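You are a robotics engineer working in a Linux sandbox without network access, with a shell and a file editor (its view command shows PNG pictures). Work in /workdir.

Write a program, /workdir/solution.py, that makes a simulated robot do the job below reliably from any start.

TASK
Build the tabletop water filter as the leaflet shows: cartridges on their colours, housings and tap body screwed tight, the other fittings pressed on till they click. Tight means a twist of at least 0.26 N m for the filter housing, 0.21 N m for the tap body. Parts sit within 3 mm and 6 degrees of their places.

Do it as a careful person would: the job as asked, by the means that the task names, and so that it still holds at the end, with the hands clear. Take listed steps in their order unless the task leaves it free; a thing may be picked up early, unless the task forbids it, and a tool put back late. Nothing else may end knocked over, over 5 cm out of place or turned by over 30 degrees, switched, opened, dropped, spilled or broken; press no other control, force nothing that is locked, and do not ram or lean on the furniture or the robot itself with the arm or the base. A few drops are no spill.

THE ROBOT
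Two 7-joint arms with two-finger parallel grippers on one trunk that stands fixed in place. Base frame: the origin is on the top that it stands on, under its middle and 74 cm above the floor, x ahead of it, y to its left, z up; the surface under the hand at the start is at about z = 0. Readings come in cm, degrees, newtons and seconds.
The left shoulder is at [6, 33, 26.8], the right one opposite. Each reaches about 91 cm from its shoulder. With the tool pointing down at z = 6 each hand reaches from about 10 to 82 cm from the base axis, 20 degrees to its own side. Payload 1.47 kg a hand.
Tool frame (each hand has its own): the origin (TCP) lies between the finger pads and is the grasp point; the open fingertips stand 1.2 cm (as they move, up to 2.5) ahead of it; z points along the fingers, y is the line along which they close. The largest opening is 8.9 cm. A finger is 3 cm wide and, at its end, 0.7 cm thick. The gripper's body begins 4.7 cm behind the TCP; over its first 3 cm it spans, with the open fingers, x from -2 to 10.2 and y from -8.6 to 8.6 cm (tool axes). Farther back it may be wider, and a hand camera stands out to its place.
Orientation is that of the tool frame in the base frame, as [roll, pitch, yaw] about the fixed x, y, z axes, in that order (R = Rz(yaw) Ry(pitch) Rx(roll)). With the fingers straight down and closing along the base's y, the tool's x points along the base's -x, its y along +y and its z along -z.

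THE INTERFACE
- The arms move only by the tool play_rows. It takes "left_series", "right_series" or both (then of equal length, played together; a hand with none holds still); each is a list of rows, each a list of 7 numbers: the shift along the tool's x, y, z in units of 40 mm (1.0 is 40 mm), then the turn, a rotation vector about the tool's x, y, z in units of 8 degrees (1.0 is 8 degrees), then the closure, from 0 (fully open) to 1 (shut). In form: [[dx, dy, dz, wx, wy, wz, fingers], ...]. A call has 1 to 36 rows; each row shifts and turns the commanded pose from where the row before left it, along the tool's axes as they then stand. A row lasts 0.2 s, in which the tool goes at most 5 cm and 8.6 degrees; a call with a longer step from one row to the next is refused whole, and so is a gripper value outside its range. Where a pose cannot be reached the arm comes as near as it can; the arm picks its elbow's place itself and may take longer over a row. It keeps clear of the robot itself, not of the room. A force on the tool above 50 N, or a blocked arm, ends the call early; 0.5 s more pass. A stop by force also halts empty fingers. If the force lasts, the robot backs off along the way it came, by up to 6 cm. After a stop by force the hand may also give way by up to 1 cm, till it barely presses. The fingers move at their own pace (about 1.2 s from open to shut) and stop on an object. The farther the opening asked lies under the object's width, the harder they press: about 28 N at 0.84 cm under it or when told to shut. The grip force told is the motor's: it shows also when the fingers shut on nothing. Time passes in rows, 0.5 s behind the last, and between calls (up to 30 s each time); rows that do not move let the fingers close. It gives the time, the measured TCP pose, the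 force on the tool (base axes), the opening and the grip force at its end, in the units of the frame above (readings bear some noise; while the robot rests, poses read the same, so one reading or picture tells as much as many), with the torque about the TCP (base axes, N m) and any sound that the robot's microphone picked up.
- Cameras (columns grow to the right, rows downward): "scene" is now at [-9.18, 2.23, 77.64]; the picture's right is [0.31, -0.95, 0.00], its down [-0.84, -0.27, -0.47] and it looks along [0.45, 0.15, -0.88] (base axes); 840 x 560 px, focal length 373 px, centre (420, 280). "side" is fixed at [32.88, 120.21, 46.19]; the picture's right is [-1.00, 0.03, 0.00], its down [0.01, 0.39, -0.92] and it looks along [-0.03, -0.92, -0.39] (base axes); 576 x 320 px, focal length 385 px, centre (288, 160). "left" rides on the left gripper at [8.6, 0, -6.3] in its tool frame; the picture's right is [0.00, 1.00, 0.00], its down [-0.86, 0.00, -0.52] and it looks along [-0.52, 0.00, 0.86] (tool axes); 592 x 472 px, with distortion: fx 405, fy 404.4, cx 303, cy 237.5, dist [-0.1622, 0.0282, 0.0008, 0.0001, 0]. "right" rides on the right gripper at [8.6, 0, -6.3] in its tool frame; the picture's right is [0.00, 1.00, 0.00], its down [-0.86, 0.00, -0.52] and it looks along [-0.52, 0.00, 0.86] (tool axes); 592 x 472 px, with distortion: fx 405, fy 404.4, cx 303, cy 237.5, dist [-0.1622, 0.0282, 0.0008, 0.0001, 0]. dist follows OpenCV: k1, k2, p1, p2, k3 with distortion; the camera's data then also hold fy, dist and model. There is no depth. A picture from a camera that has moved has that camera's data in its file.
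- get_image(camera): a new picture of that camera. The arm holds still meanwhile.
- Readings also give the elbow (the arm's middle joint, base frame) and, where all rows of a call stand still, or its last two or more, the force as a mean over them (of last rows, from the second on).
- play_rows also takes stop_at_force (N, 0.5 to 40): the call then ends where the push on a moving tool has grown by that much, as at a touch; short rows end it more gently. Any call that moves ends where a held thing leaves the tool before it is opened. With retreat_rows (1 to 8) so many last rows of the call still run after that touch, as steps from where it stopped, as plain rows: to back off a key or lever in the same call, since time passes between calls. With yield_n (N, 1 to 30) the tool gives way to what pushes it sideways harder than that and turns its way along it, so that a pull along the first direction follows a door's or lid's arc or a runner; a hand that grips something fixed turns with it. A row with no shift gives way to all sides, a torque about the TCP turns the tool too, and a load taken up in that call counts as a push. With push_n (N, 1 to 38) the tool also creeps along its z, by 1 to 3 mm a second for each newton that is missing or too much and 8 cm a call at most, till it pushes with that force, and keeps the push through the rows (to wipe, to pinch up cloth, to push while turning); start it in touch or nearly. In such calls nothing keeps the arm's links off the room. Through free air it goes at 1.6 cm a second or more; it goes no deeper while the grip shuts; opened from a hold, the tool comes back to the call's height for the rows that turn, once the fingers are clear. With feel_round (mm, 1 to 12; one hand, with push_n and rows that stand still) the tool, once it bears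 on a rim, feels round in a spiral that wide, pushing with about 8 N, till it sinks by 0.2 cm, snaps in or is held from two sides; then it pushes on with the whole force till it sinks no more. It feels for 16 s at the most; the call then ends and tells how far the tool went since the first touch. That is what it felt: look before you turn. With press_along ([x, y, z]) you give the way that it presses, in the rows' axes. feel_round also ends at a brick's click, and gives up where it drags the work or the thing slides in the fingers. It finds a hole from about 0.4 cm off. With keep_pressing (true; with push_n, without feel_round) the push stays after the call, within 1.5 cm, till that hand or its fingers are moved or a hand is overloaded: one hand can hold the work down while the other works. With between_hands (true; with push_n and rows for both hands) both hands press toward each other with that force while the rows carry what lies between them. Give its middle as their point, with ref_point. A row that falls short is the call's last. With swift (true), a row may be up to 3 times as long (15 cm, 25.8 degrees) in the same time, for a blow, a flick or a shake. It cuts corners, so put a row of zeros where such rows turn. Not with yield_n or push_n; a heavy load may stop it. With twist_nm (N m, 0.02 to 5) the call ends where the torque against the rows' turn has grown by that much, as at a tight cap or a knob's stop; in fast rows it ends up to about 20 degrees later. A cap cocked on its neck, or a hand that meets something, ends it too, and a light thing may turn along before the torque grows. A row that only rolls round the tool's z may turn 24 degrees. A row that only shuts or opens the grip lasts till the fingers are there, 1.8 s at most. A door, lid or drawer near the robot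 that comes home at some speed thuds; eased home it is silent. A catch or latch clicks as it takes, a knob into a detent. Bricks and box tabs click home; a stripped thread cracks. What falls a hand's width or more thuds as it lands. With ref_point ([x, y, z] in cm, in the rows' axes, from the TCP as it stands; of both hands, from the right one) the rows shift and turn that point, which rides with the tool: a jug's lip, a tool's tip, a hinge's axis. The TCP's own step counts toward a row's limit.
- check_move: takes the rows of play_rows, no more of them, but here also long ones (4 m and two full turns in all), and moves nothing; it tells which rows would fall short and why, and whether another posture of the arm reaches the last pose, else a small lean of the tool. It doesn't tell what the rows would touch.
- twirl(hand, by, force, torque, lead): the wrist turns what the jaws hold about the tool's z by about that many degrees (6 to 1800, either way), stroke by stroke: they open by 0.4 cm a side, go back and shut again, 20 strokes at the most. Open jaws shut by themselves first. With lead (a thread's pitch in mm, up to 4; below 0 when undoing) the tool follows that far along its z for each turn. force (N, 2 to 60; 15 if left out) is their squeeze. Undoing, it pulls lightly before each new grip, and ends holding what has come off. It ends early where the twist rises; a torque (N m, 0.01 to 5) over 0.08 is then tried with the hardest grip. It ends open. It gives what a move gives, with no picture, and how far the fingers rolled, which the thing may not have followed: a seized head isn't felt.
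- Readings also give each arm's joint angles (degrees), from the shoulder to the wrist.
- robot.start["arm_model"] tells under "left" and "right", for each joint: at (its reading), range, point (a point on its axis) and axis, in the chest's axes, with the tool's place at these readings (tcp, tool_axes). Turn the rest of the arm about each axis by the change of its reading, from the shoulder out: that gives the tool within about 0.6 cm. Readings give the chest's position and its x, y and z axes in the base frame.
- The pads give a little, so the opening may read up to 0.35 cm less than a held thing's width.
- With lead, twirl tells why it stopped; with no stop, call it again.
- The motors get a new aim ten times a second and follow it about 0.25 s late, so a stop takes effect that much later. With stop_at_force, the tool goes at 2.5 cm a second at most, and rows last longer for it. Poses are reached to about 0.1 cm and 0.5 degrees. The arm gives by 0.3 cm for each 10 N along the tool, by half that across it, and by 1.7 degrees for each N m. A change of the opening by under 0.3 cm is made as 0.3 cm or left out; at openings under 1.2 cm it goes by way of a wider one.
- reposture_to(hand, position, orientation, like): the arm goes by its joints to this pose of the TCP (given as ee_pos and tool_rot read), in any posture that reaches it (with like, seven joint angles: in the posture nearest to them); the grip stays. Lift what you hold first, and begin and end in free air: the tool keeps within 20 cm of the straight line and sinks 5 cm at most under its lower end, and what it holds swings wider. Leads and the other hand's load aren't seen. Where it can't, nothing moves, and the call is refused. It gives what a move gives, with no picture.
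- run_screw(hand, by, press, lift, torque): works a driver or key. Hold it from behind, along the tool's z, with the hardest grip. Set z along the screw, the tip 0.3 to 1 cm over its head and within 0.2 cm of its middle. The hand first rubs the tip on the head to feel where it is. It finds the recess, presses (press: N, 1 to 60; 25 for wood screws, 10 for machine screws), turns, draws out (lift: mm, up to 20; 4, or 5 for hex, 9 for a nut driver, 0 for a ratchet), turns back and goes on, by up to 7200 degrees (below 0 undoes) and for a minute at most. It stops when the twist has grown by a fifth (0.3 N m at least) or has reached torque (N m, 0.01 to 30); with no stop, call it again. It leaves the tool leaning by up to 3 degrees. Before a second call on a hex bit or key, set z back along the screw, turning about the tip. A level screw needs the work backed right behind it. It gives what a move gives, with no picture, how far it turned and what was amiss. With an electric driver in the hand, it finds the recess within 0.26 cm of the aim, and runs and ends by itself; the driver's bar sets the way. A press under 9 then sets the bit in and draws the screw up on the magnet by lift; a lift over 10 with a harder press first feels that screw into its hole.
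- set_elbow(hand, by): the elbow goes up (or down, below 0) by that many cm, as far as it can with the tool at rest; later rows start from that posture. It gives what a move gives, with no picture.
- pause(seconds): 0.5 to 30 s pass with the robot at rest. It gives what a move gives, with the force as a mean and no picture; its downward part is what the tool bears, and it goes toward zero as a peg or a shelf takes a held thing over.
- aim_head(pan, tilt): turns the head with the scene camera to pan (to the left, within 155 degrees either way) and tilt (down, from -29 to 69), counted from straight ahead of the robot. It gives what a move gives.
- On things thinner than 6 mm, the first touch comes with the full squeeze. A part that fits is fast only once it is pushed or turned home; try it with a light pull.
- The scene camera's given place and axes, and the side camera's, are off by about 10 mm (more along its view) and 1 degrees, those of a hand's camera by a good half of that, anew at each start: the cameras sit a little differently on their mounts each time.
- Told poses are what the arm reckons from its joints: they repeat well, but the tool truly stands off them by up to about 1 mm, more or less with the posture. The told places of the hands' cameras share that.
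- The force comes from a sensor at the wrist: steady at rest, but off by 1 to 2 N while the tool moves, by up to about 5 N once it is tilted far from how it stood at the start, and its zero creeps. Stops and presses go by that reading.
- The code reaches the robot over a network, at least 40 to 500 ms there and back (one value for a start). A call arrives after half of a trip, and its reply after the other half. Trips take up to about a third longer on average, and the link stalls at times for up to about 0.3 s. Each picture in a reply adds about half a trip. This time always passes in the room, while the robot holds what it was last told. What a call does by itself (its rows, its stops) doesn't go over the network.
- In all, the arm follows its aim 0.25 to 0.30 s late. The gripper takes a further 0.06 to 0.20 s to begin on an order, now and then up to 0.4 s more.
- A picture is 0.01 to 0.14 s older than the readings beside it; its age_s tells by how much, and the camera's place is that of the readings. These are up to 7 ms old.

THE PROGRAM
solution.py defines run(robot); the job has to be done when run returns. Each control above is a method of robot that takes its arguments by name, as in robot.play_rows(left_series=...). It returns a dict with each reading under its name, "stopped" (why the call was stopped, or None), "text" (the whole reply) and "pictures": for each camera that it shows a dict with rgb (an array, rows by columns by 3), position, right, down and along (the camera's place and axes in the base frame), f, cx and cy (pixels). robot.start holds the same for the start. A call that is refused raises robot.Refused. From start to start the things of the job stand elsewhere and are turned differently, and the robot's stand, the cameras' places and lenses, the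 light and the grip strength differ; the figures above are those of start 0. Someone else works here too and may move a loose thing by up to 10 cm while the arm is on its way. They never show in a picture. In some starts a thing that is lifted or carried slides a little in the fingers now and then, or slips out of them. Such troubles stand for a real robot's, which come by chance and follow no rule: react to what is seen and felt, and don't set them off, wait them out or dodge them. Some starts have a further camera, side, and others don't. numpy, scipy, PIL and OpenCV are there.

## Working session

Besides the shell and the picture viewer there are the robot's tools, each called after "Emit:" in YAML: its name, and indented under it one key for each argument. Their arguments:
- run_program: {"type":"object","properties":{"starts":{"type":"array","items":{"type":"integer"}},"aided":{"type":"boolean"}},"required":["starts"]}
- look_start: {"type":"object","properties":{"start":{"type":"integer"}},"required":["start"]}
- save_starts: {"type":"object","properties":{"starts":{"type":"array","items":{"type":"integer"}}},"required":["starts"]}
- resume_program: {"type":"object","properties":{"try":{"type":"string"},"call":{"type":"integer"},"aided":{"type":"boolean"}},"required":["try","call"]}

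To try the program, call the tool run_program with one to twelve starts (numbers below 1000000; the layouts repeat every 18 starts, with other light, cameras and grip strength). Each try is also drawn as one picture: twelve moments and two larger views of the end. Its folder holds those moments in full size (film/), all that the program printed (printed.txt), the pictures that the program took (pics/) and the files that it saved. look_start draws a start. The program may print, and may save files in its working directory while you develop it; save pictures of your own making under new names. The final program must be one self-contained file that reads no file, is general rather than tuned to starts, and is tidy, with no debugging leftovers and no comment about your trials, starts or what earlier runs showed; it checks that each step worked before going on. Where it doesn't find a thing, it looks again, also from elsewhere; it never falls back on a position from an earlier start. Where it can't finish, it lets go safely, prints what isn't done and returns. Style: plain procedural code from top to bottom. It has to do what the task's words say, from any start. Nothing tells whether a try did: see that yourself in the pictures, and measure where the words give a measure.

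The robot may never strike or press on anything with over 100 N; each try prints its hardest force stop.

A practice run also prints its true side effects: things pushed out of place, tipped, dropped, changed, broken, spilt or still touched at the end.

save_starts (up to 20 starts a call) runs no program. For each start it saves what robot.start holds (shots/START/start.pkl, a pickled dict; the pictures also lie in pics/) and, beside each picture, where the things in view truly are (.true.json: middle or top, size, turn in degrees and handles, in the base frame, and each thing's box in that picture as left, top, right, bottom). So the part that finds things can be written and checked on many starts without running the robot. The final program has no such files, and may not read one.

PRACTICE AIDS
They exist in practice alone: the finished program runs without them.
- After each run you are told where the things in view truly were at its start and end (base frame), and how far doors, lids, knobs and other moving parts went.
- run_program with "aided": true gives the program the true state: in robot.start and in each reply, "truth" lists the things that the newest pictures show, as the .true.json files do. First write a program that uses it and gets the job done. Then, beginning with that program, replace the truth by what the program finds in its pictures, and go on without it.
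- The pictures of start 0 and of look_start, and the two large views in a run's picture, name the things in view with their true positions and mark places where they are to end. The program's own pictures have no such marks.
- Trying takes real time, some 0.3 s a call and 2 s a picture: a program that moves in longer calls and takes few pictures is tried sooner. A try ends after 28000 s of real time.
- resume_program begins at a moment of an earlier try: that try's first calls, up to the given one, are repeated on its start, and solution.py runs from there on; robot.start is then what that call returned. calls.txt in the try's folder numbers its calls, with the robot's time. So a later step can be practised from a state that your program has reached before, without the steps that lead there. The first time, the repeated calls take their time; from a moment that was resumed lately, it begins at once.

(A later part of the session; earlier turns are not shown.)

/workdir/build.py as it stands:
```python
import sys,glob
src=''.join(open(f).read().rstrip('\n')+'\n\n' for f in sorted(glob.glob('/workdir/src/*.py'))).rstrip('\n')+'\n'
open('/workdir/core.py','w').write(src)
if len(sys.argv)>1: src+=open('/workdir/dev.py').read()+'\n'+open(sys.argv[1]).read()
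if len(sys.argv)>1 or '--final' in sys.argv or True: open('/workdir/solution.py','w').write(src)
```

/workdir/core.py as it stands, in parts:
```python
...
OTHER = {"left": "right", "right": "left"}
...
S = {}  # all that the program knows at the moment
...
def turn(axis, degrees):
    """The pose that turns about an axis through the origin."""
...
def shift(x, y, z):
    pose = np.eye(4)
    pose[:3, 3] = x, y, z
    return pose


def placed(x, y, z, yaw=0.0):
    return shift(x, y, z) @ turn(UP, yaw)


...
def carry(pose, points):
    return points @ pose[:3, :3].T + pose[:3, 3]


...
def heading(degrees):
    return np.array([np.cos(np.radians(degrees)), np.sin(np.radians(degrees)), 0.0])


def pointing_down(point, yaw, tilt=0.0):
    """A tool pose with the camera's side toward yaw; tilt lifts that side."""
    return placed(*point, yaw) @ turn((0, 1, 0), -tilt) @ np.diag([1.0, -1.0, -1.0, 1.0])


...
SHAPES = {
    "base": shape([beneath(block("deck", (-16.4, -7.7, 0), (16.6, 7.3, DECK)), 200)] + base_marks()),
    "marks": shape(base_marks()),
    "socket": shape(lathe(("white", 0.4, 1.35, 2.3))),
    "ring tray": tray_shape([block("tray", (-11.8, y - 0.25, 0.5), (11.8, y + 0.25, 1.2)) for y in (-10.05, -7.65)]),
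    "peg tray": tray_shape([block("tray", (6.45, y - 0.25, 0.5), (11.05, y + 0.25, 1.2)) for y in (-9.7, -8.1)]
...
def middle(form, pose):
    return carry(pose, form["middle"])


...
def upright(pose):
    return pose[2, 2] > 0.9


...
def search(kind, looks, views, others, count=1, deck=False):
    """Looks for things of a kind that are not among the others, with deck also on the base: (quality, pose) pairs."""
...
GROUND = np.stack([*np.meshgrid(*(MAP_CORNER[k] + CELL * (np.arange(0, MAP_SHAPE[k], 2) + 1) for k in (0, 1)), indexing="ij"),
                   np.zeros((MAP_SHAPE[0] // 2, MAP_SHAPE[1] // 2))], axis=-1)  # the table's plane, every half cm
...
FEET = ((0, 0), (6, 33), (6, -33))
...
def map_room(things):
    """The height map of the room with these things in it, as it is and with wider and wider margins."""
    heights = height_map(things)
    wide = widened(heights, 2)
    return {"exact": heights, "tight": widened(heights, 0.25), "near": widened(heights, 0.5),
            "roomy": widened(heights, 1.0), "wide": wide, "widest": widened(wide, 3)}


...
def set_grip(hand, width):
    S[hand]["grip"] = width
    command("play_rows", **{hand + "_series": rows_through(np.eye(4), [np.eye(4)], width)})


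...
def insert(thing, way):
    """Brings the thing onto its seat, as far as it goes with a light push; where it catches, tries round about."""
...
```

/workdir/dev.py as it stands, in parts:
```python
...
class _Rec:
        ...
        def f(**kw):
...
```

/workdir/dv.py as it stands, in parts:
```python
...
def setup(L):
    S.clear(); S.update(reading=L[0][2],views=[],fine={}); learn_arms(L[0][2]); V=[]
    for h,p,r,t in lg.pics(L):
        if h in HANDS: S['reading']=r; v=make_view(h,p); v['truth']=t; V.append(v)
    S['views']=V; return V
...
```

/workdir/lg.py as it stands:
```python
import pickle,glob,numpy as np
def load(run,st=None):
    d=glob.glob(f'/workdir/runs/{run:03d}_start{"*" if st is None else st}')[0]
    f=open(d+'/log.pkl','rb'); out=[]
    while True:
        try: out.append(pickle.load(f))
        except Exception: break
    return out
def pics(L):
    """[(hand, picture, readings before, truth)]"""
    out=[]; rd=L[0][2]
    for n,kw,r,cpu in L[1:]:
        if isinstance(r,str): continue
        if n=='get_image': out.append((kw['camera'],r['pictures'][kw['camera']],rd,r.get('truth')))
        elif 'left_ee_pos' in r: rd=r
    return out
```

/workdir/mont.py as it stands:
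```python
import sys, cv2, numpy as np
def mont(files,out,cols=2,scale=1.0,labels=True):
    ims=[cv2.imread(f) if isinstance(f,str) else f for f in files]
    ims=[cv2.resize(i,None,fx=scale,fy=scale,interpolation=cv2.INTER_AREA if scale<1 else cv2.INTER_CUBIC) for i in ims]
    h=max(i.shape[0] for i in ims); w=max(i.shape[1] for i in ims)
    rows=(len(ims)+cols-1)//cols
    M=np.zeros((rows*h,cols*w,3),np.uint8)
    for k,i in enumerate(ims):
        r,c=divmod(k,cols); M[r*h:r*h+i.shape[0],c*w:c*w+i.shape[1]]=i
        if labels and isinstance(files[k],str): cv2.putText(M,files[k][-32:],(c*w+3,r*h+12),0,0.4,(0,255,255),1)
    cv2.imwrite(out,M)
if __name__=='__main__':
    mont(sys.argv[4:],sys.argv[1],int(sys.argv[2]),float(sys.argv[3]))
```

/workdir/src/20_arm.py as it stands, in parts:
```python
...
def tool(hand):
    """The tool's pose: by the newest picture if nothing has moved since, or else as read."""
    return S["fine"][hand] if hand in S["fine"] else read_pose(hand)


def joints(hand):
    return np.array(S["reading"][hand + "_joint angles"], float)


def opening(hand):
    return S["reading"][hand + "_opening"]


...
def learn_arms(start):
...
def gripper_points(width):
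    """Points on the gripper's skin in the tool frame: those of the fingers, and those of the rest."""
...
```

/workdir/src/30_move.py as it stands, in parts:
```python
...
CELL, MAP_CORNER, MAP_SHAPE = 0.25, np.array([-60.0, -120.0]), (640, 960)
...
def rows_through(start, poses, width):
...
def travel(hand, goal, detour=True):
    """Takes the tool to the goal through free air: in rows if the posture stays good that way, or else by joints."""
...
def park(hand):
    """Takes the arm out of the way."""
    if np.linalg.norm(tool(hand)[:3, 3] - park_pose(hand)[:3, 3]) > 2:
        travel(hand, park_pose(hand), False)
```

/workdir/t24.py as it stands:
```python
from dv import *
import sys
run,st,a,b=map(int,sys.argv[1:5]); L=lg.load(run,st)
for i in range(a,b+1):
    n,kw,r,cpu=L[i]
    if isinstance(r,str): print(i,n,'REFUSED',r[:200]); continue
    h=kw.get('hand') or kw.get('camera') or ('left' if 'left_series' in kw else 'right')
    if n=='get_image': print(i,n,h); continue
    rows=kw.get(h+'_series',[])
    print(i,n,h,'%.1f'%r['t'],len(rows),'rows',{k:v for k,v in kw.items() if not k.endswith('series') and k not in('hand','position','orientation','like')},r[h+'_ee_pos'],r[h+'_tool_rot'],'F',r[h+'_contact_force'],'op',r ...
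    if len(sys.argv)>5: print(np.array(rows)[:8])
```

```bash
cd /workdir; python3 t24.py 11 24 500 510 | cut -c1-220; python3 - <<'E'
import sys; sys.path.insert(0,'/workdir')
import lg
L=lg.load(11,24)
print(L[506][2]['text']); 
print(L[505][2]['right_joint angles'],L[505][2]['left_joint angles'])
E
cat dv.py; cat t31.py | head -40; cat t10.py
```

```text
500 play_rows left 1223.5 2 rows {} [23.27, -1.11, 14.24] [179.6, -34.2, -50.0] F [-0.8, 0.0, 0.1] op 3.34 0.1  
501 get_image left
502 play_rows left 1230.8 4 rows {} [19.4, 3.71, 23.45] [179.6, -34.1, -50.2] F [-0.7, 0.0, 0.5] op 3.38 0.0  
503 reposture_to left 1233.4 0 rows {} [42.29, 33.97, 32.25] [-172.7, -24.0, 9.5] F [-0.4, 0.4, 0.0] op 3.38 0.0  
504 reposture_to left 1236.0 0 rows {} [25.62, 67.11, 39.08] [-172.6, -11.6, 65.6] F [-0.5, 0.1, 0.4] op 3.38 0.0  
505 reposture_to left 1239.3 0 rows {} [-11.64, 71.1, 44.03] [-180.0, 0.0, 115.1] F [-0.4, 0.1, 0.1] op 3.38 0.1  
506 play_rows right 1242.9 13 rows {} [1.74, -42.61, 10.73] [-179.9, 34.2, -132.4] F [-0.3, 0.0, 1.9] op 5.02 0.0  
507 play_rows right 1244.2 1 rows {} [1.73, -42.61, 10.72] [-179.9, 34.1, -132.4] F [-0.2, 0.0, 1.8] op 5.02 0.0  
508 play_rows right 1254.1 12 rows {} [-11.57, -71.11, 43.98] [-180.0, 0.2, -114.8] F [0.1, 0.2, 0.4] op 5.02 0.0  
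509 reposture_to left 1257.5 0 rows {} [31.06, 66.66, 44.05] [-179.9, -0.2, 53.5] F [-0.6, -0.4, 0.0] op 3.38 0.1  
510 reposture_to left 1260.6 0 rows {} [47.56, 27.0, 44.0] [179.9, 0.2, -8.1] F [-0.2, -0.2, 0.2] op 3.38 0.0  
t: 1242.9
left_ee_pos: [-11.65, 71.1, 44.03]
left_tool_rot: [-180.0, 0.0, 115.1]
left_contact_force: [0.1, -0.2, 0.2]
left_torque: [0.03, 0.01, 0.0]
left_opening: 3.38
left_gripper_force: 0.0
left_joint angles: [-110.3, -7.4, -4.0, 89.8, -0.5, 97.5, 0.7]
left_elbow: [5.21, 34.22, 56.51]
right_ee_pos: [1.74, -42.61, 10.73]
right_tool_rot: [-179.9, 34.2, -132.4]
right_contact_force: [-0.3, 0.0, 1.9]
right_torque: [-0.09, 0.08, -0.02]
right_opening: 5.02
right_gripper_force: 0.0
right_joint angles: [-116.4, -34.2, -8.7, 168.8, 1.0, 78.9, 9.8]
right_elbow: [10.69, -21.7, 53.88]
right hand out of reach, approached as far as the arm can: row 12 (row 12: the arm would meet the robot's body; short by 4.2 cm and 0.0 degrees)
right joints allow a turn about the tool's z of: [140.0, -170.0]
chest position: [0.01, -0.0, 26.8]
chest axes: [[1.0, 0.0, 0.0], [0.0, 1.0, 0.0], [0.0, 0.0, 1.0]]
head pan, tilt: [-1.6, 66.0]
[-110.8, -7.5, -3.8, 90.0, -0.4, 97.5, 0.4] [-110.4, -7.4, -4.0, 89.8, -0.5, 97.5, 0.7]
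# dev helpers on top of core
from core import *
import core,lg,pickle,time
from mont import mont
np.set_printoptions(precision=2,suppress=True,linewidth=170)
def setup(L):
    S.clear(); S.update(reading=L[0][2],views=[],fine={}); learn_arms(L[0][2]); V=[]
    for h,p,r,t in lg.pics(L):
        if h in HANDS: S['reading']=r; v=make_view(h,p); v['truth']=t; V.append(v)
    S['views']=V; return V
def overlay(view,things,size=480,margin=25,gamma=.8,crop=True,text=None):
    Q=[project(view,before(view,p),outline(view,f,before(view,p),500)[0]) for f,p in things]; Q=np.vstack(Q+[np.zeros((0,2))])
    if crop and len(Q): lo=np.maximum(Q.min(0)-margin,0).astype(int); hi=np.minimum(Q.max(0)+margin,(WIDTH,HEIGHT)).astype(int)
    else: lo,hi=np.array([0,0]),np.array([WIDTH,HEIGHT])
    zoom=size/max(hi-lo)
    im=cv2.resize((255*(view['image'][lo[1]:hi[1],lo[0]:hi[0],::-1]/255.)**gamma).astype(np.uint8),None,fx=zoom,fy=zoom,interpolation=cv2.INTER_CUBIC)
    for q in Q: cv2.circle(im,tuple(np.round(((q-lo+.5)*zoom-.5)*8).astype(int)),5,(0,255,0),-1,cv2.LINE_AA,3)
    im=cv2.rotate(im,cv2.ROTATE_180)
    if text: cv2.putText(im,text,(3,14),0,.5,(0,255,255),1,cv2.LINE_AA)
    return im
def tbase(L):
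    t=[t for t in L[0][2]['truth'] if t['name']=='filter base'][0]; return placed(*t['centre'][:2],0,t['yaw'])
def six(p): return np.r_[p[:3,3],turn_vector(p)]
def setup6(st):
    L=lg.load(6,st); V=setup(L); b,c=pickle.load(open('/workdir/c6.pkl','rb'))[st]
    for h in HANDS: S[h].update(c[h])
    S['things']=[{'kind':'base','pose':b}]; return L,V,b
def mapimg(H,scale=12):
    im=cv2.applyColorMap(np.clip(np.sqrt(np.maximum(H,0)/scale)*255,0,255).astype(np.uint8),cv2.COLORMAP_TURBO)
    return np.ascontiguousarray(im[160:560,200:860][::-1,::-1])
import glob
def state(run,st,k=0):
    """restores S from the k-th saved state; returns the log and all views"""
    L=lg.load(run,st); V=setup(L); S.update(pickle.load(open(sorted(glob.glob('/workdir/runs/%03d_start%d/state*.pkl'%(run,st)))[k],'rb')))
    n=[i for i,r in enumerate(L) if r[0]=='get_image' and r[1]['camera'] in HANDS]
    for v,i in zip(V,n): v['n']=i
    return L,V
from dv import *
import glob,re,sys
for d in sorted(glob.glob('runs/0*_start*')):
    run,st=int(d[5:8]),int(d.split('start')[1])
    if run<int(sys.argv[1]): continue
    try: L=lg.load(run,st)
    except Exception as e: continue
    S.clear(); S.update(reading=L[0][2],views=[],fine={}); learn_arms(L[0][2]); lo=[]
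    for i,(n,kw,r,cpu) in enumerate(L):
        if n not in('play_rows','reposture_to'): continue
        h=kw.get('hand') or ('left' if 'left_series' in kw else 'right')
        if isinstance(r,str): print(run,st,i,n,'REFUSED',r[:80],np.round(kw.get('position',[]),1),np.round(kw.get('like',[]))); continue
        S['reading']=r
        pose,balls=arm_balls(h,joints(h)); oth=rest_of_robot(h); skin=carry(pose,hand_points(round(opening(h),1)))
        a=np.linalg.norm(balls[9:,None,:3]-oth[:,:3],axis=2)-balls[9:,3:]-oth[:,3]; ia=np.unravel_index(a.argmin(),a.shape)
        b=np.linalg.norm(skin[:,None]-oth[:,:3],axis=2)-oth[:,3]; ib=np.unravel_index(b.argmin(),b.shape)
        c=np.linalg.norm(skin[:,None]-balls[:12,:3],axis=2)-balls[:12,3]; ic=np.unravel_index(c.argmin(),c.shape)
        e=np.linalg.norm(balls[19:,None,:3]-balls[:9,:3],axis=2)-balls[19:,3:]-balls[:9,3]; ie=np.unravel_index(e.argmin(),e.shape)
        msg='arm-oth %.1f (%d,%d) skin-oth %.1f (%d) skin-own %.1f (%d) arm-own %.1f (%d,%d)'%(a.min(),ia[0]+9,ia[1]-len(MAST),b.min(),ib[1]-len(MAST),c.min(),ic[1],e.min(),ie[0]+19,ie[1])
        m=re.search(r'out of reach[^\n]*',r['text'])
        if m: print(run,st,i,h,re.findall(r'\(([^)]*)\)',m.group(0))[:1],msg)
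        elif min(a.min(),b.min(),c.min(),e.min())<3.5: print('   ok',run,st,i,h,msg)
from dv import *
import sys
core.note=lambda *a,**k:None
def world(st):
    S.clear(); S.update(pickle.load(open('/workdir/w/w%d.pkl'%st,'rb')))
    if st==0 and not any(t['kind']=='black cartridge' for t in S['things']): S['things'].append({'kind':'black cartridge','pose':placed(35.4,73.8,0)})
    choose_park(115); S['deadline']=1e9; S['busy']=None; [S[h].setdefault('zero',np.zeros(6)) for h in HANDS]
    return None,None,S['base']['pose']
def job(b,line):
    t0=time.process_time()
    for kind,loc in STEPS:
        c=[t for t in S['things'] if t['kind']==kind and not t.get('done')]; t=c[0]; line+=' |'+kind[:3]; t1=time.process_time()
        for k in range(4):
            try: w=plan(t,b@loc,[])
            except Trouble as e: line+=' FAIL(%s)'%str(e)[8:14]; break
            T1,T2=t['pose']@w['grasp'],w['goal']@w['grasp']
            line+=' '+w['hand'][0]+('%.0f/%.0f'%(lean(T1),lean(T2)) if lean(T1)>2 or lean(T2)>2 else '')+('@%.0f'%bearing((inverse(b)@T2)[:3,0]) if w['final'] and kind.split()[-1] in('body','knob') else '')+('!' if w['gap']<.4 else '')
            t['pose']=w['goal']; S['busy']=w['hand']
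            if w['final']: break
        else: line+=' LOOP'
        t['done']=True; t['pose']=b@loc
        if time.process_time()-t1>5: line+='[%.0fs]'%(time.process_time()-t1)
    print(line,'%.0fs'%(time.process_time()-t0),flush=True)
if __name__=='__main__':
  for st in map(int,sys.argv[1:]):
    L,V,b=world(st); job(b,'%d'%st)
def why(hand,pose,width,room):
    angles=posture(hand,pose)
    if angles is None: return 'noIK %s'%polar(hand,pose).round()
    g,balls=self_gap(hand,angles,hand_points(width)[::3],parked_robot(hand))
    return '%s m%.0f gap%.1f head%.1f'%(angles.round(),joint_margin(hand,angles),g,headroom(room['widest'],balls[12:,:3]-balls[12:,3:]*UP))
```

```bash
cd /workdir; python3 build.py; sed -i 's/S.clear(); S.update(reading=L\[0\]\[2\],views=\[\],fine={}); learn_arms(L\[0\]\[2\]); lo=\[\]/S.clear(); S.update(reading=L[0][2],views=[],fine={}); learn_arms(L[0][2]); lo=[]; S["margin"]=0/' t31.py; python3 t31.py 5 > /tmp/t31.txt; grep -v '^   ok' /tmp/t31.txt | cut -c1-200; echo; echo closest ok, own; grep '^   ok' /tmp/t31.txt | awk '{print $0}' | python3 -c "
import sys,re
rows=[(l.strip(),[float(x) for x in re.findall(r'(?:oth|own) (-?[\d.]+)',l)]) for l in sys.stdin]
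for k in range(4):
    print('--',k)
    for l,v in sorted(rows,key=lambda r:r[1][k])[:5]: print(l)
"; cat > t36.py <<'E'
from dv import *
import glob
for st in range(18):
    W=pickle.load(open('/workdir/w/w%d.pkl'%st,'rb'))
    out=[]
    for t in W['things']:
        c=middle(SHAPES[t['kind']],t['pose'])
        d=[np.hypot(c[0]-a,c[1]-b) for a,b in FEET]
        if min(d)<18: out.append('%s%s %s%.0f(%.0f,%.0f)'%(t['kind'][:7],'' if upright(t['pose']) else '_',"MLR"[int(np.argmin(d))],min(d),c[0],c[1]))
    print(st,'; '.join(out))
E
python3 t36.py
```

```text
8 14 53 left ['row 9: the arm would meet the other arm; short by 3.4 cm and 0.0 degrees'] arm-oth 6.9 (22,9) skin-oth 1.5 (3) skin-own 30.4 (7) arm-own 17.3 (19,8)
10 21 267 right ["row 22: the arm would meet the robot's body; short by 1.7 cm and 0.0 degrees"] arm-oth 16.6 (14,-6) skin-oth 33.0 (-15) skin-own 3.0 (1) arm-own 7.3 (19,6)
10 21 380 reposture_to REFUSED it found no way there; nothing moved [ 16.8 -26.7  14.5] [ 79.  21.   0. 108.   1.  36.  -4.]
10 21 382 left ['row 7: the arm would meet the other arm; short by 0.8 cm and 2.0 degrees'] arm-oth 6.5 (24,8) skin-oth 2.2 (8) skin-own 39.1 (11) arm-own 32.1 (19,8)
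10 21 384 left ['row 1: the arm would meet the other arm; short by 1.6 cm and 6.0 degrees'] arm-oth 6.6 (24,8) skin-oth 2.2 (8) skin-own 39.1 (11) arm-own 32.1 (19,8)
10 21 386 left ['row 1: the arm would meet the other arm; short by 1.3 cm and 7.0 degrees'] arm-oth 6.6 (24,8) skin-oth 2.2 (8) skin-own 39.1 (11) arm-own 32.1 (19,8)
10 22 145 left ['row 2: the arm would meet the other arm; short by 4.1 cm and 0.0 degrees'] arm-oth 1.3 (15,-6) skin-oth 6.9 (-14) skin-own 35.7 (10) arm-own 32.8 (19,8)
11 23 972 left ['row 1: the arm would meet the other arm; short by 0.8 cm and 0.0 degrees'] arm-oth 3.5 (18,-8) skin-oth 1.8 (3) skin-own 37.8 (9) arm-own 24.7 (19,8)
11 24 506 right ["row 12: the arm would meet the robot's body; short by 4.2 cm and 0.0 degrees"] arm-oth 13.9 (12,-6) skin-oth 32.1 (-16) skin-own 2.7 (1) arm-own 7.8 (19,5)
11 25 272 reposture_to REFUSED it found no way there; nothing moved [ 15.9 -40.6  14.9] [ -57.  -44.  -30.  169.    9.   85. -139.]

closest ok, own
-- 0
ok 10 22 142 left arm-oth -1.5 (15,-7) skin-oth 6.5 (-17) skin-own 36.2 (0) arm-own 32.0 (19,8)
ok 10 22 143 left arm-oth -1.5 (15,-7) skin-oth 6.9 (0) skin-own 36.1 (0) arm-own 32.0 (19,8)
ok 8 14 47 left arm-oth -0.2 (15,-6) skin-oth 7.2 (-14) skin-own 25.6 (7) arm-own 18.6 (19,8)
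ok 8 14 48 left arm-oth -0.2 (15,-6) skin-oth 7.1 (-14) skin-own 25.6 (7) arm-own 18.6 (19,8)
ok 10 22 144 left arm-oth -0.1 (15,-6) skin-oth 7.1 (-16) skin-own 36.3 (0) arm-own 32.2 (19,8)
-- 1
ok 7 9 166 right arm-oth 7.1 (24,-14) skin-oth -0.5 (-14) skin-own 17.5 (2) arm-own 11.9 (19,5)
ok 7 9 168 right arm-oth 5.5 (24,-14) skin-oth -0.5 (-14) skin-own 17.3 (0) arm-own 11.6 (19,5)
ok 7 9 169 right arm-oth 5.5 (24,-14) skin-oth -0.5 (-14) skin-own 17.7 (0) arm-own 11.6 (19,5)
ok 11 25 431 right arm-oth 8.9 (24,-14) skin-oth -0.2 (-14) skin-own 15.0 (0) arm-own 10.8 (19,5)
ok 11 25 432 right arm-oth 8.9 (24,-14) skin-oth -0.2 (-14) skin-own 15.4 (0) arm-own 10.8 (19,5)
-- 2
ok 11 24 507 right arm-oth 13.9 (12,-6) skin-oth 32.2 (-16) skin-own 2.7 (1) arm-own 7.8 (19,5)
ok 10 21 271 right arm-oth 25.3 (9,-9) skin-oth 32.8 (-16) skin-own 2.8 (0) arm-own 8.1 (19,7)
ok 11 25 277 right arm-oth 22.1 (11,-6) skin-oth 33.6 (-17) skin-own 2.8 (0) arm-own 6.9 (19,5)
ok 10 21 268 right arm-oth 16.4 (14,-6) skin-oth 33.0 (-15) skin-own 3.1 (1) arm-own 7.3 (19,6)
ok 8 12 73 left arm-oth 16.4 (17,-7) skin-oth 21.0 (-14) skin-own 3.2 (6) arm-own 5.9 (24,6)
-- 3
ok 11 24 497 left arm-oth 8.9 (24,-14) skin-oth 7.7 (-14) skin-own 15.5 (6) arm-own 1.0 (19,7)
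ok 11 24 498 left arm-oth 8.9 (24,-14) skin-oth 7.6 (-14) skin-own 15.6 (6) arm-own 1.0 (19,7)
ok 11 24 499 left arm-oth 8.9 (24,-14) skin-oth 7.4 (-14) skin-own 15.5 (6) arm-own 1.0 (19,7)
ok 8 13 81 left arm-oth 6.8 (15,-6) skin-oth 6.8 (-17) skin-own 17.7 (6) arm-own 1.2 (19,7)
ok 8 13 82 left arm-oth 6.8 (15,-6) skin-oth 6.7 (-17) skin-own 17.7 (6) arm-own 1.2 (19,7)
0 mineral_ M16(15,5); red elb_ L14(20,31); flow kn R17(16,-19); gauge M13(12,-5)
1 yellow  M15(13,7); red elb_ R14(13,-21)
2 red elb_ M17(16,-5)
3 mineral_ R11(11,-43); gauge R13(17,-27); black c M15(6,-13); tap bod_ R14(20,-35)
4 flow kn R18(22,-26)
5 housing_ L15(10,47); ring L16(21,38); ring L15(21,30); orange _ R13(7,-46); flow kn R18(23,-40); gauge R16(7,-17)
6 ring L16(21,39); ring L16(21,30); orange _ R9(3,-41); flow kn M14(2,-14); gauge M17(13,-11)
7 mineral_ R12(17,-39); red elb_ M12(12,2); flow kn M12(11,-5)
8 orange _ R16(22,-35)
9 ring L17(21,40); ring L15(21,31); red elb_ M15(14,-5); tap was R15(21,-36)
10 red elb_ R12(11,-22); flow kn R14(13,-45); drip we M16(11,-11)
11 yellow  L11(7,22); mineral_ R15(18,-23); gauge R13(19,-32)
12 orange _ M16(15,5); flow kn M15(15,-4); drip we R18(17,-19)
13 flow kn M15(5,14)
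14 flow kn R14(11,-20)
15 yellow  M10(3,9); mineral_ R17(18,-21); ring L16(21,39); ring L16(21,30); orange _ R17(10,-17); tap bod_ M16(13,-11); drip we R15(5,-48)
16 black c M17(13,12); tap bod_ R14(12,-46)
17 yellow  M14(12,6); ring L16(21,38); ring L16(21,30); red elb_ R15(4,-48); orange _ M10(6,-8)
```

```bash
cd /workdir; cat > x/guard.py <<'E'
import re
def run(robot):
    robot=_Rec(robot); S.clear(); S.update(robot=robot,reading=robot.start,views=[],fine={},heard='',searches=0,busy=None)
    learn_arms(robot.start)
    x = GROUND[..., 0].astype(np.float32)
    S["furniture"] = cv2.resize(np.where(x > 74, 200, np.clip((x - 45) * 1.45, 0, 29)), MAP_SHAPE[::-1]); S['things']=[]
    S["room"] = map_room([])
    out=[]
    park('right'); park('left')
    def probe(hand,centre,around,z,far,width,tag):
        T=tool(hand); a=shift(*(np.array([*centre,z])+far*heading(around)-T[:3,3]))@T
        poses=[a]+[shift(*(-k*heading(around)))@a for k in range(1,int(far)-2)]
        r=robot.check_move(**{hand+'_series':rows_through(T,poses,width)})
        m=re.search(r'rows? (\d+)[^(]*\((?:row \d+: )?([^;]*); short by ([\d.]+) cm and ([\d.]+)',r['text'])
        out.append((tag,hand,centre,around,z,far,width,opening(hand),poses,joints(hand),joints(OTHER[hand]),r['text']))
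        _pk.dump(out,open('guard.pkl','wb'))
    hand='right'; c=S[hand]['points'][1][:2]
    for around,leans,yaws,widths in ((-60,(30,50,70),(0,90,180),(7,2)),(-150,(45,),(0,),(4,)),(30,(45,),(0,),(4,))):
      for tilt in leans:
        for yaw in yaws:
            goal=placed(*(np.array([*c,22])+24*heading(around)),around)@turn((0,1,0),tilt)@pointing_down((0,0,0),min(yaw,150))
            try: travel(hand,goal)
            except Trouble as e: print(around,tilt,yaw,e); continue
            for width in widths:
                set_grip(hand,width)
                for z in (2,6,11,17): probe(hand,c,around,z,24,width,('own',tilt,yaw))
    set_grip(hand,4)
    for c,around,tilts in (((0,0),-20,(0,30,50)),((0,0),-80,(0,30)),(tuple(S['left']['points'][1][:2]),-30,(0,30))):
      for tilt in tilts:
        for yaw in (0,90):
            goal=placed(*(np.array([*c,22])+22*heading(around)),around)@turn((0,1,0),tilt)@pointing_down((0,0,0),yaw)
            try: travel(hand,goal)
            except Trouble as e: print(around,tilt,yaw,e); continue
            for z in (2,7,12): probe(hand,c,around,z,22,4,('other',tilt,yaw))
    print(len(out))
E
python3 build.py x/guard.py
```

```text
(no output)
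```

Emit:
run_program:
  starts: [24]
  aided: true

```text
start 24: the program ran to its end; ended at 222 s after 171 calls; force stops 0; side effects: none; picture: runs/012_start24/film.png
truly, at the start (base frame, cm): filter base middle [28.0, -1.3, 3.1], turned -90.0 degrees; sealing ring middle [21.4, 38.6, 1.4], turned -90.0 degrees; yellow cartridge middle [45.7, 9.2, 4.6], turned -113.0 degrees; sealing ring middle [21.4, 30.0, 1.4], turned -90.0 degrees; black cartridge middle [26.4, 48.9, 4.6], turned -154.0 degrees; sealing ring middle [21.4, 21.4, 1.4], turned -90.0 degrees; green cartridge middle [29.9, 27.7, 5.1], turned -134.0 degrees; tap washer middle [23.5, -47.1, 1.5], turned -89.0 degrees; drip well middle [31.8, -46.9, 1.4], turned -89.0 degrees; drip grid middle [31.7, -37.6, 1.8], turned -89.0 degrees; filter housing middle [49.5, 45.6, 2.8], turned 43.0 degrees; filter housing middle [38.6, 30.0, 5.6], turned -90.0 degrees; filter housing middle [38.6, 21.4, 5.6], turned -90.0 degrees; red elbow middle [23.8, -24.0, 1.1], turned 122.0 degrees; orange elbow middle [2.7, -41.5, 0.8], turned 47.0 degrees; pressure gauge middle [13.2, -10.7, 1.7], turned -122.0 degrees
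truly, at the end (base frame, cm): filter base middle [28.0, -1.3, 3.1], turned -90.0 degrees; sealing ring middle [21.4, 38.6, 1.4], turned -90.0 degrees; yellow cartridge middle [45.7, 9.2, 4.6], turned -113.0 degrees; sealing ring middle [21.4, 30.0, 1.4], turned -90.0 degrees; black cartridge middle [26.4, 48.9, 4.6], turned -154.0 degrees; sealing ring middle [21.4, 21.4, 1.4], turned -90.0 degrees; green cartridge middle [29.9, 27.7, 5.1], turned -134.0 degrees; tap washer middle [23.5, -47.1, 1.5], turned -89.0 degrees; drip well middle [31.8, -46.9, 1.4], turned -89.0 degrees; drip grid middle [31.7, -37.6, 1.8], turned -89.0 degrees; filter housing middle [49.5, 45.6, 2.8], turned 43.0 degrees; filter housing middle [38.6, 30.0, 5.6], turned -90.0 degrees; filter housing middle [38.6, 21.4, 5.6], turned -90.0 degrees; red elbow middle [23.8, -24.0, 1.1], turned 122.0 degrees; orange elbow middle [2.7, -41.5, 0.8], turned 47.0 degrees; pressure gauge middle [13.2, -10.7, 1.7], turned -122.0 degrees
-80 0 0 no free way for the right hand
-80 0 90 a move was refused: it found no way there; nothing moved
-80 30 0 no free way for the right hand
-80 30 90 no free way for the right hand
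110
```

```bash
cd /workdir; cat > t37.py <<'E'
from dv import *
import re
G=pickle.load(open('runs/012_start24/guard.pkl','rb')); L=lg.load(12,24); setup(L); S['margin']=0
print(G[0][-1][:700]); print()
for tag,hand,c,around,z,far,width,op,poses,J,J2,text in G:
    m=re.search(r'row (\d+)(?::| \()([^;]*); short by ([\d.]+) cm and ([\d.]+)',text)
    if not m: print(tag,around,z,width,text[:150]); continue
    k=int(m.group(1)); r=far-(k-1)+float(m.group(3))
    T=shift(*(np.array([*c,z])+r*heading(around)-poses[0][:3,3]))@poses[0]
    f,b=gripper_points(width); res=[]
    for P in (f,b):
        q=carry(T,P); d=np.linalg.norm(q[:,:2]-c,axis=1); res.append('%.1f@z%.1f'%(d.min(),q[d.argmin(),2]))
    print(tag,around,'z',z,'w',width,'r %.1f'%r,m.group(4),res,m.group(2)[-28:])
E
python3 t37.py
```

```text
right hand would fall short: row 18, 19, 20, 21, 22 (row 18: joint 4 at its end (1 is at the shoulder); short by 1.0 cm and 0.0 degrees; no clear posture reaches the last pose from here)

('own', 30, 0) -60 z 2 w 7 r 8.0 0.0 ['6.7@z1.2', '8.5@z13.8'] s end (1 is at the shoulder)
('own', 30, 0) -60 z 6 w 7 r 9.4 0.0 ['8.0@z5.2', '9.9@z17.8']  would meet the robot's body
('own', 30, 0) -60 z 11 w 7 r 8.5 0.0 ['7.2@z10.2', '9.0@z22.8']  would meet the robot's body
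('own', 30, 0) -60 z 17 w 7 r 8.5 0.0 ['7.2@z16.2', '9.0@z28.8']  would meet the robot's body
('own', 30, 0) -60 z 2 w 2 r 8.4 0.0 ['5.9@z0.6', '8.9@z4.8']  would meet the robot's body
('own', 30, 0) -60 z 6 w 2 r 10.1 0.0 ['7.6@z4.6', '10.5@z8.8']  would meet the robot's body
('own', 30, 0) -60 z 11 w 2 r 9.5 0.0 ['7.0@z9.6', '9.9@z13.8']  would meet the robot's body
('own', 30, 0) -60 z 17 w 2 r 9.6 0.0 ['7.1@z15.6', '10.0@z19.8']  would meet the robot's body
('own', 30, 90) -60 z 2 w 7 r 12.4 0.0 ['7.6@z3.6', '8.5@z11.9']  would meet the robot's body
('own', 30, 90) -60 z 6 w 7 r 12.4 0.0 ['7.6@z7.6', '8.5@z15.9']  would meet the robot's body
('own', 30, 90) -60 z 11 w 7 r 11.9 0.0 ['7.1@z12.6', '8.0@z20.9']  would meet the robot's body
('own', 30, 90) -60 z 17 w 7 r 11.8 0.0 ['7.0@z18.6', '7.9@z26.9']  would meet the robot's body
('own', 30, 90) -60 z 2 w 2 r 10.9 0.0 ['7.9@z1.7', '7.4@z9.4']  would meet the robot's body
('own', 30, 90) -60 z 6 w 2 r 10.5 0.0 ['7.5@z5.7', '7.0@z13.4']  would meet the robot's body
('own', 30, 90) -60 z 11 w 2 r 10.1 0.0 ['7.1@z10.7', '6.6@z18.4']  would meet the robot's body
('own', 30, 90) -60 z 17 w 2 r 10.0 0.0 ['7.0@z16.7', '6.5@z24.4']  would meet the robot's body
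('own', 30, 180) -60 z 2 w 7 r 10.6 0.0 ['7.3@z2.1', '6.5@z10.3']  would meet the robot's body
('own', 30, 180) -60 z 6 w 7 r 10.6 0.0 ['7.3@z6.1', '6.5@z14.3']  would meet the robot's body
('own', 30, 180) -60 z 11 w 7 r 9.7 0.0 ['6.5@z11.1', '5.8@z19.3']  would meet the robot's body
('own', 30, 180) -60 z 17 w 7 r 10.7 0.0 ['7.4@z17.1', '6.6@z25.3']  would meet the robot's body
('own', 30, 180) -60 z 2 w 2 r 10.6 0.0 ['7.5@z0.9', '6.5@z10.3']  would meet the robot's body
('own', 30, 180) -60 z 6 w 2 r 10.6 0.0 ['7.5@z4.9', '6.5@z14.3']  would meet the robot's body
('own', 30, 180) -60 z 11 w 2 r 9.9 0.0 ['6.8@z9.9', '5.9@z19.3']  would meet the robot's body
('own', 30, 180) -60 z 17 w 2 r 10.7 0.0 ['7.6@z15.9', '6.6@z25.3']  would meet the robot's body
('own', 50, 0) -60 z 2 w 7 r 8.2 0.0 ['6.8@z1.9', '10.8@z6.6']  would meet the robot's body
('own', 50, 0) -60 z 6 w 7 r 9.7 0.0 ['8.1@z5.9', '12.3@z10.6']  would meet the robot's body
('own', 50, 0) -60 z 11 w 7 r 8.9 0.0 ['7.4@z10.9', '11.5@z15.6']  would meet the robot's body
('own', 50, 0) -60 z 17 w 7 r 8.4 0.0 ['6.9@z16.9', '11.0@z21.6']  would meet the robot's body
('own', 50, 0) -60 z 2 w 2 r 8.5 0.0 ['5.7@z1.5', '9.8@z4.7']  would meet the robot's body
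('own', 50, 0) -60 z 6 w 2 r 10.6 0.0 ['7.8@z5.5', '11.9@z8.7']  would meet the robot's body
('own', 50, 0) -60 z 11 w 2 r 10.0 0.0 ['7.2@z10.5', '11.3@z13.7']  would meet the robot's body
('own', 50, 0) -60 z 17 w 2 r 9.9 0.0 ['7.1@z16.5', '11.2@z19.7']  would meet the robot's body
('own', 50, 90) -60 z 2 w 7 r 11.8 0.0 ['7.7@z4.0', '10.7@z8.3']  would meet the robot's body
('own', 50, 90) -60 z 6 w 7 r 11.8 0.0 ['7.7@z8.0', '10.7@z12.3']  would meet the robot's body
('own', 50, 90) -60 z 11 w 7 r 11.2 0.0 ['7.1@z13.0', '10.1@z17.3']  would meet the robot's body
('own', 50, 90) -60 z 17 w 7 r 11.0 0.0 ['6.9@z19.0', '9.9@z23.3']  would meet the robot's body
('own', 50, 90) -60 z 2 w 2 r 9.8 0.0 ['6.8@z1.7', '9.1@z10.1']  would meet the robot's body
('own', 50, 90) -60 z 6 w 2 r 10.6 0.0 ['7.6@z5.7', '9.9@z14.1']  would meet the robot's body
('own', 50, 90) -60 z 11 w 2 r 10.1 0.0 ['7.1@z10.7', '9.4@z19.1']  would meet the robot's body
('own', 50, 90) -60 z 17 w 2 r 10.0 0.0 ['7.0@z16.7', '9.3@z25.1']  would meet the robot's body
('own', 50, 180) -60 z 2 w 7 r 9.6 0.0 ['6.6@z3.2', '8.4@z11.5']  would meet the robot's body
('own', 50, 180) -60 z 6 w 7 r 9.9 0.0 ['6.9@z7.2', '8.7@z15.5']  would meet the robot's body
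('own', 50, 180) -60 z 11 w 7 r 9.6 0.0 ['6.6@z12.2', '8.4@z20.5']  would meet the robot's body
('own', 50, 180) -60 z 17 w 7 r 10.0 0.0 ['7.0@z18.2', '8.8@z26.5']  would meet the robot's body
('own', 50, 180) -60 z 2 w 2 r 8.9 0.0 ['5.6@z2.0', '7.8@z11.5']  would meet the robot's body
('own', 50, 180) -60 z 6 w 2 r 10.6 0.0 ['7.3@z6.0', '9.3@z15.5']  would meet the robot's body
('own', 50, 180) -60 z 11 w 2 r 10.2 0.0 ['6.9@z11.0', '9.0@z20.5']  would meet the robot's body
('own', 50, 180) -60 z 17 w 2 r 10.0 0.0 ['6.7@z17.0', '8.8@z26.5']  would meet the robot's body
('own', 70, 0) -60 z 2 w 7 r 8.8 0.0 ['7.4@z2.8', '12.6@z4.5']  would meet the robot's body
('own', 70, 0) -60 z 6 w 7 r 9.6 0.0 ['8.1@z6.8', '13.3@z8.5']  would meet the robot's body
('own', 70, 0) -60 z 11 w 7 r 8.8 0.0 ['7.4@z11.8', '12.6@z13.5']  would meet the robot's body
('own', 70, 0) -60 z 17 w 7 r 8.3 0.0 ['7.0@z17.8', '12.1@z19.5']  would meet the robot's body
('own', 70, 0) -60 z 2 w 2 r 9.0 0.0 ['6.2@z2.5', '11.2@z4.2']  would meet the robot's body
('own', 70, 0) -60 z 6 w 2 r 10.6 0.0 ['7.8@z6.5', '12.7@z8.2']  would meet the robot's body
('own', 70, 0) -60 z 11 w 2 r 10.1 0.0 ['7.3@z11.5', '12.2@z13.2']  would meet the robot's body
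('own', 70, 0) -60 z 17 w 2 r 9.6 0.0 ['6.8@z17.5', '11.7@z19.2']  would meet the robot's body
('own', 70, 90) -60 z 2 w 7 r 10.9 0.0 ['7.7@z5.3', '12.1@z8.3']  would meet the robot's body
('own', 70, 90) -60 z 6 w 7 r 10.7 0.0 ['7.5@z9.3', '11.9@z12.3']  would meet the robot's body
('own', 70, 90) -60 z 11 w 7 r 10.2 0.0 ['7.0@z14.3', '11.4@z17.3']  would meet the robot's body
('own', 70, 90) -60 z 17 w 7 r 10.0 0.0 ['6.8@z20.3', '11.2@z23.3']  would meet the robot's body
('own', 70, 90) -60 z 2 w 2 r 10.0 0.0 ['7.1@z2.7', '11.1@z5.8']  would meet the robot's body
('own', 70, 90) -60 z 6 w 2 r 10.6 0.0 ['7.7@z6.7', '11.7@z9.8']  would meet the robot's body
('own', 70, 90) -60 z 11 w 2 r 10.0 0.0 ['7.1@z11.7', '11.1@z14.8']  would meet the robot's body
('own', 70, 90) -60 z 17 w 2 r 9.6 0.0 ['6.7@z17.7', '10.7@z20.8']  would meet the robot's body
('own', 70, 180) -60 z 2 w 7 r 9.5 0.0 ['7.1@z4.2', '11.5@z11.6']  would meet the robot's body
('own', 70, 180) -60 z 6 w 7 r 9.4 0.0 ['7.0@z8.2', '11.4@z15.6']  would meet the robot's body
('own', 70, 180) -60 z 11 w 7 r 9.2 0.0 ['6.8@z13.2', '11.2@z20.6']  would meet the robot's body
('own', 70, 180) -60 z 17 w 7 r 9.5 0.0 ['7.1@z19.2', '11.5@z26.6']  would meet the robot's body
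('own', 70, 180) -60 z 2 w 2 r 10.4 0.0 ['7.4@z3.2', '11.8@z5.5']  would meet the robot's body
('own', 70, 180) -60 z 6 w 2 r 10.5 0.0 ['7.5@z7.2', '11.9@z9.5']  would meet the robot's body
('own', 70, 180) -60 z 11 w 2 r 10.1 0.0 ['7.1@z12.2', '11.5@z14.5']  would meet the robot's body
('own', 70, 180) -60 z 17 w 2 r 10.0 0.0 ['7.0@z18.2', '11.4@z20.5']  would meet the robot's body
('own', 45, 0) -150 z 2 w 4 r 9.9 0.0 ['7.4@z1.4', '11.4@z4.9']  would meet the robot's body
('own', 45, 0) -150 z 6 w 4 r 11.9 0.0 ['9.4@z5.4', '13.3@z8.9']  would meet the robot's body
('own', 45, 0) -150 z 11 w 4 r 10.8 0.0 ['8.3@z10.4', '12.3@z13.9']  would meet the robot's body
('own', 45, 0) -150 z 17 w 4 r 9.8 0.0 ['7.3@z16.4', '11.3@z19.9']  would meet the robot's body
('own', 45, 0) 30 z 2 w 4 r 9.1 0.0 ['6.7@z1.4', '10.7@z4.9']  would meet the robot's body
('own', 45, 0) 30 z 6 w 4 r 11.0 0.0 ['8.5@z5.4', '12.4@z8.9']  would meet the robot's body
('own', 45, 0) 30 z 11 w 4 r 9.8 0.0 ['7.3@z10.4', '11.3@z13.9']  would meet the robot's body
('own', 45, 0) 30 z 17 w 4 r 9.8 0.0 ['7.3@z16.4', '11.3@z19.9']  would meet the robot's body
('other', 0, 0) -20 z 2 w 4 r 8.4 0.0 ['7.2@z4.0', '2.9@z16.5']  would meet the robot's body
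('other', 0, 0) -20 z 7 w 4 r 6.5 0.0 ['5.4@z9.0', '1.0@z21.5']  would meet the robot's body
('other', 0, 0) -20 z 12 w 4 r 5.0 0.0 ['4.0@z14.0', '0.5@z22.5']  would meet the robot's body
('other', 0, 90) -20 z 2 w 4 r 10.5 0.0 ['7.0@z4.0', '3.1@z7.3']  would meet the robot's body
('other', 0, 90) -20 z 7 w 4 r 8.5 0.0 ['5.0@z9.0', '1.1@z12.3']  would meet the robot's body
('other', 0, 90) -20 z 12 w 4 r 7.4 0.0 ['3.9@z14.0', '0.0@z17.3']  would meet the robot's body
('other', 30, 0) -20 z 2 w 4 r 6.5 0.0 ['4.5@z0.7', '7.0@z13.8']  would meet the robot's body
('other', 30, 0) -20 z 7 w 4 r 6.0 0.0 ['4.0@z5.7', '6.5@z18.8']  would meet the robot's body
('other', 30, 0) -20 z 12 w 4 r 3.4 0.0 ['2.2@z10.7', '3.9@z23.8']  would meet the robot's body
('other', 30, 90) -20 z 2 w 4 r 8.6 0.0 ['4.8@z2.4', '4.9@z10.4']  would meet the robot's body
('other', 30, 90) -20 z 7 w 4 r 7.0 0.0 ['3.2@z7.4', '3.3@z15.4']  would meet the robot's body
('other', 30, 90) -20 z 12 w 4 r 5.1 0.0 ['1.3@z12.4', '1.4@z20.4']  would meet the robot's body
('other', 50, 0) -20 z 2 w 4 r 6.2 0.0 ['3.9@z1.6', '8.3@z4.8']  would meet the robot's body
('other', 50, 0) -20 z 7 w 4 r 6.4 0.0 ['4.1@z6.6', '8.5@z9.8']  would meet the robot's body
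('other', 50, 0) -20 z 12 w 4 r 3.5 0.0 ['2.1@z11.6', '6.1@z14.8']  would meet the robot's body
('other', 50, 90) -20 z 2 w 4 r 9.0 0.0 ['5.4@z2.5', '8.3@z11.1']  would meet the robot's body
('other', 50, 90) -20 z 7 w 4 r 7.0 0.0 ['3.4@z7.5', '6.3@z16.1']  would meet the robot's body
('other', 50, 90) -20 z 12 w 4 r 4.9 0.0 ['1.3@z12.5', '4.2@z21.1']  would meet the robot's body
('other', 0, 0) -30 z 2 w 4 r 12.5 0.0 ['11.2@z-0.4', '7.0@z12.5']  would meet the robot's body
('other', 0, 0) -30 z 7 w 4 r 14.4 0.0 ['13.0@z4.6', '8.9@z17.5'] arm would meet the other arm
('other', 0, 0) -30 z 12 w 4 r 15.5 0.0 ['14.1@z9.6', '10.0@z22.5'] arm would meet the other arm
('other', 0, 90) -30 z 2 w 4 r 15.2 0.0 ['11.8@z0.4', '7.8@z7.4']  would meet the robot's body
('other', 0, 90) -30 z 7 w 4 r 14.6 0.0 ['11.2@z5.4', '7.2@z12.4'] arm would meet the other arm
('other', 0, 90) -30 z 12 w 4 r 15.6 0.0 ['12.2@z10.4', '8.2@z17.4'] arm would meet the other arm
('other', 30, 0) -30 z 2 w 4 r 9.2 0.0 ['7.0@z0.7', '9.6@z13.8']  would meet the robot's body
('other', 30, 0) -30 z 7 w 4 r 10.7 0.0 ['8.4@z5.7', '11.1@z18.8']  would meet the robot's body
('other', 30, 0) -30 z 12 w 4 r 9.5 0.0 ['7.3@z10.7', '9.9@z23.8']  would meet the robot's body
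('other', 30, 90) -30 z 2 w 4 r 11.6 0.0 ['7.8@z2.4', '7.9@z10.4']  would meet the robot's body
('other', 30, 90) -30 z 7 w 4 r 11.9 0.0 ['8.1@z7.4', '8.2@z15.4']  would meet the robot's body
('other', 30, 90) -30 z 12 w 4 r 10.8 0.0 ['7.0@z12.4', '7.1@z20.4']  would meet the robot's body
```

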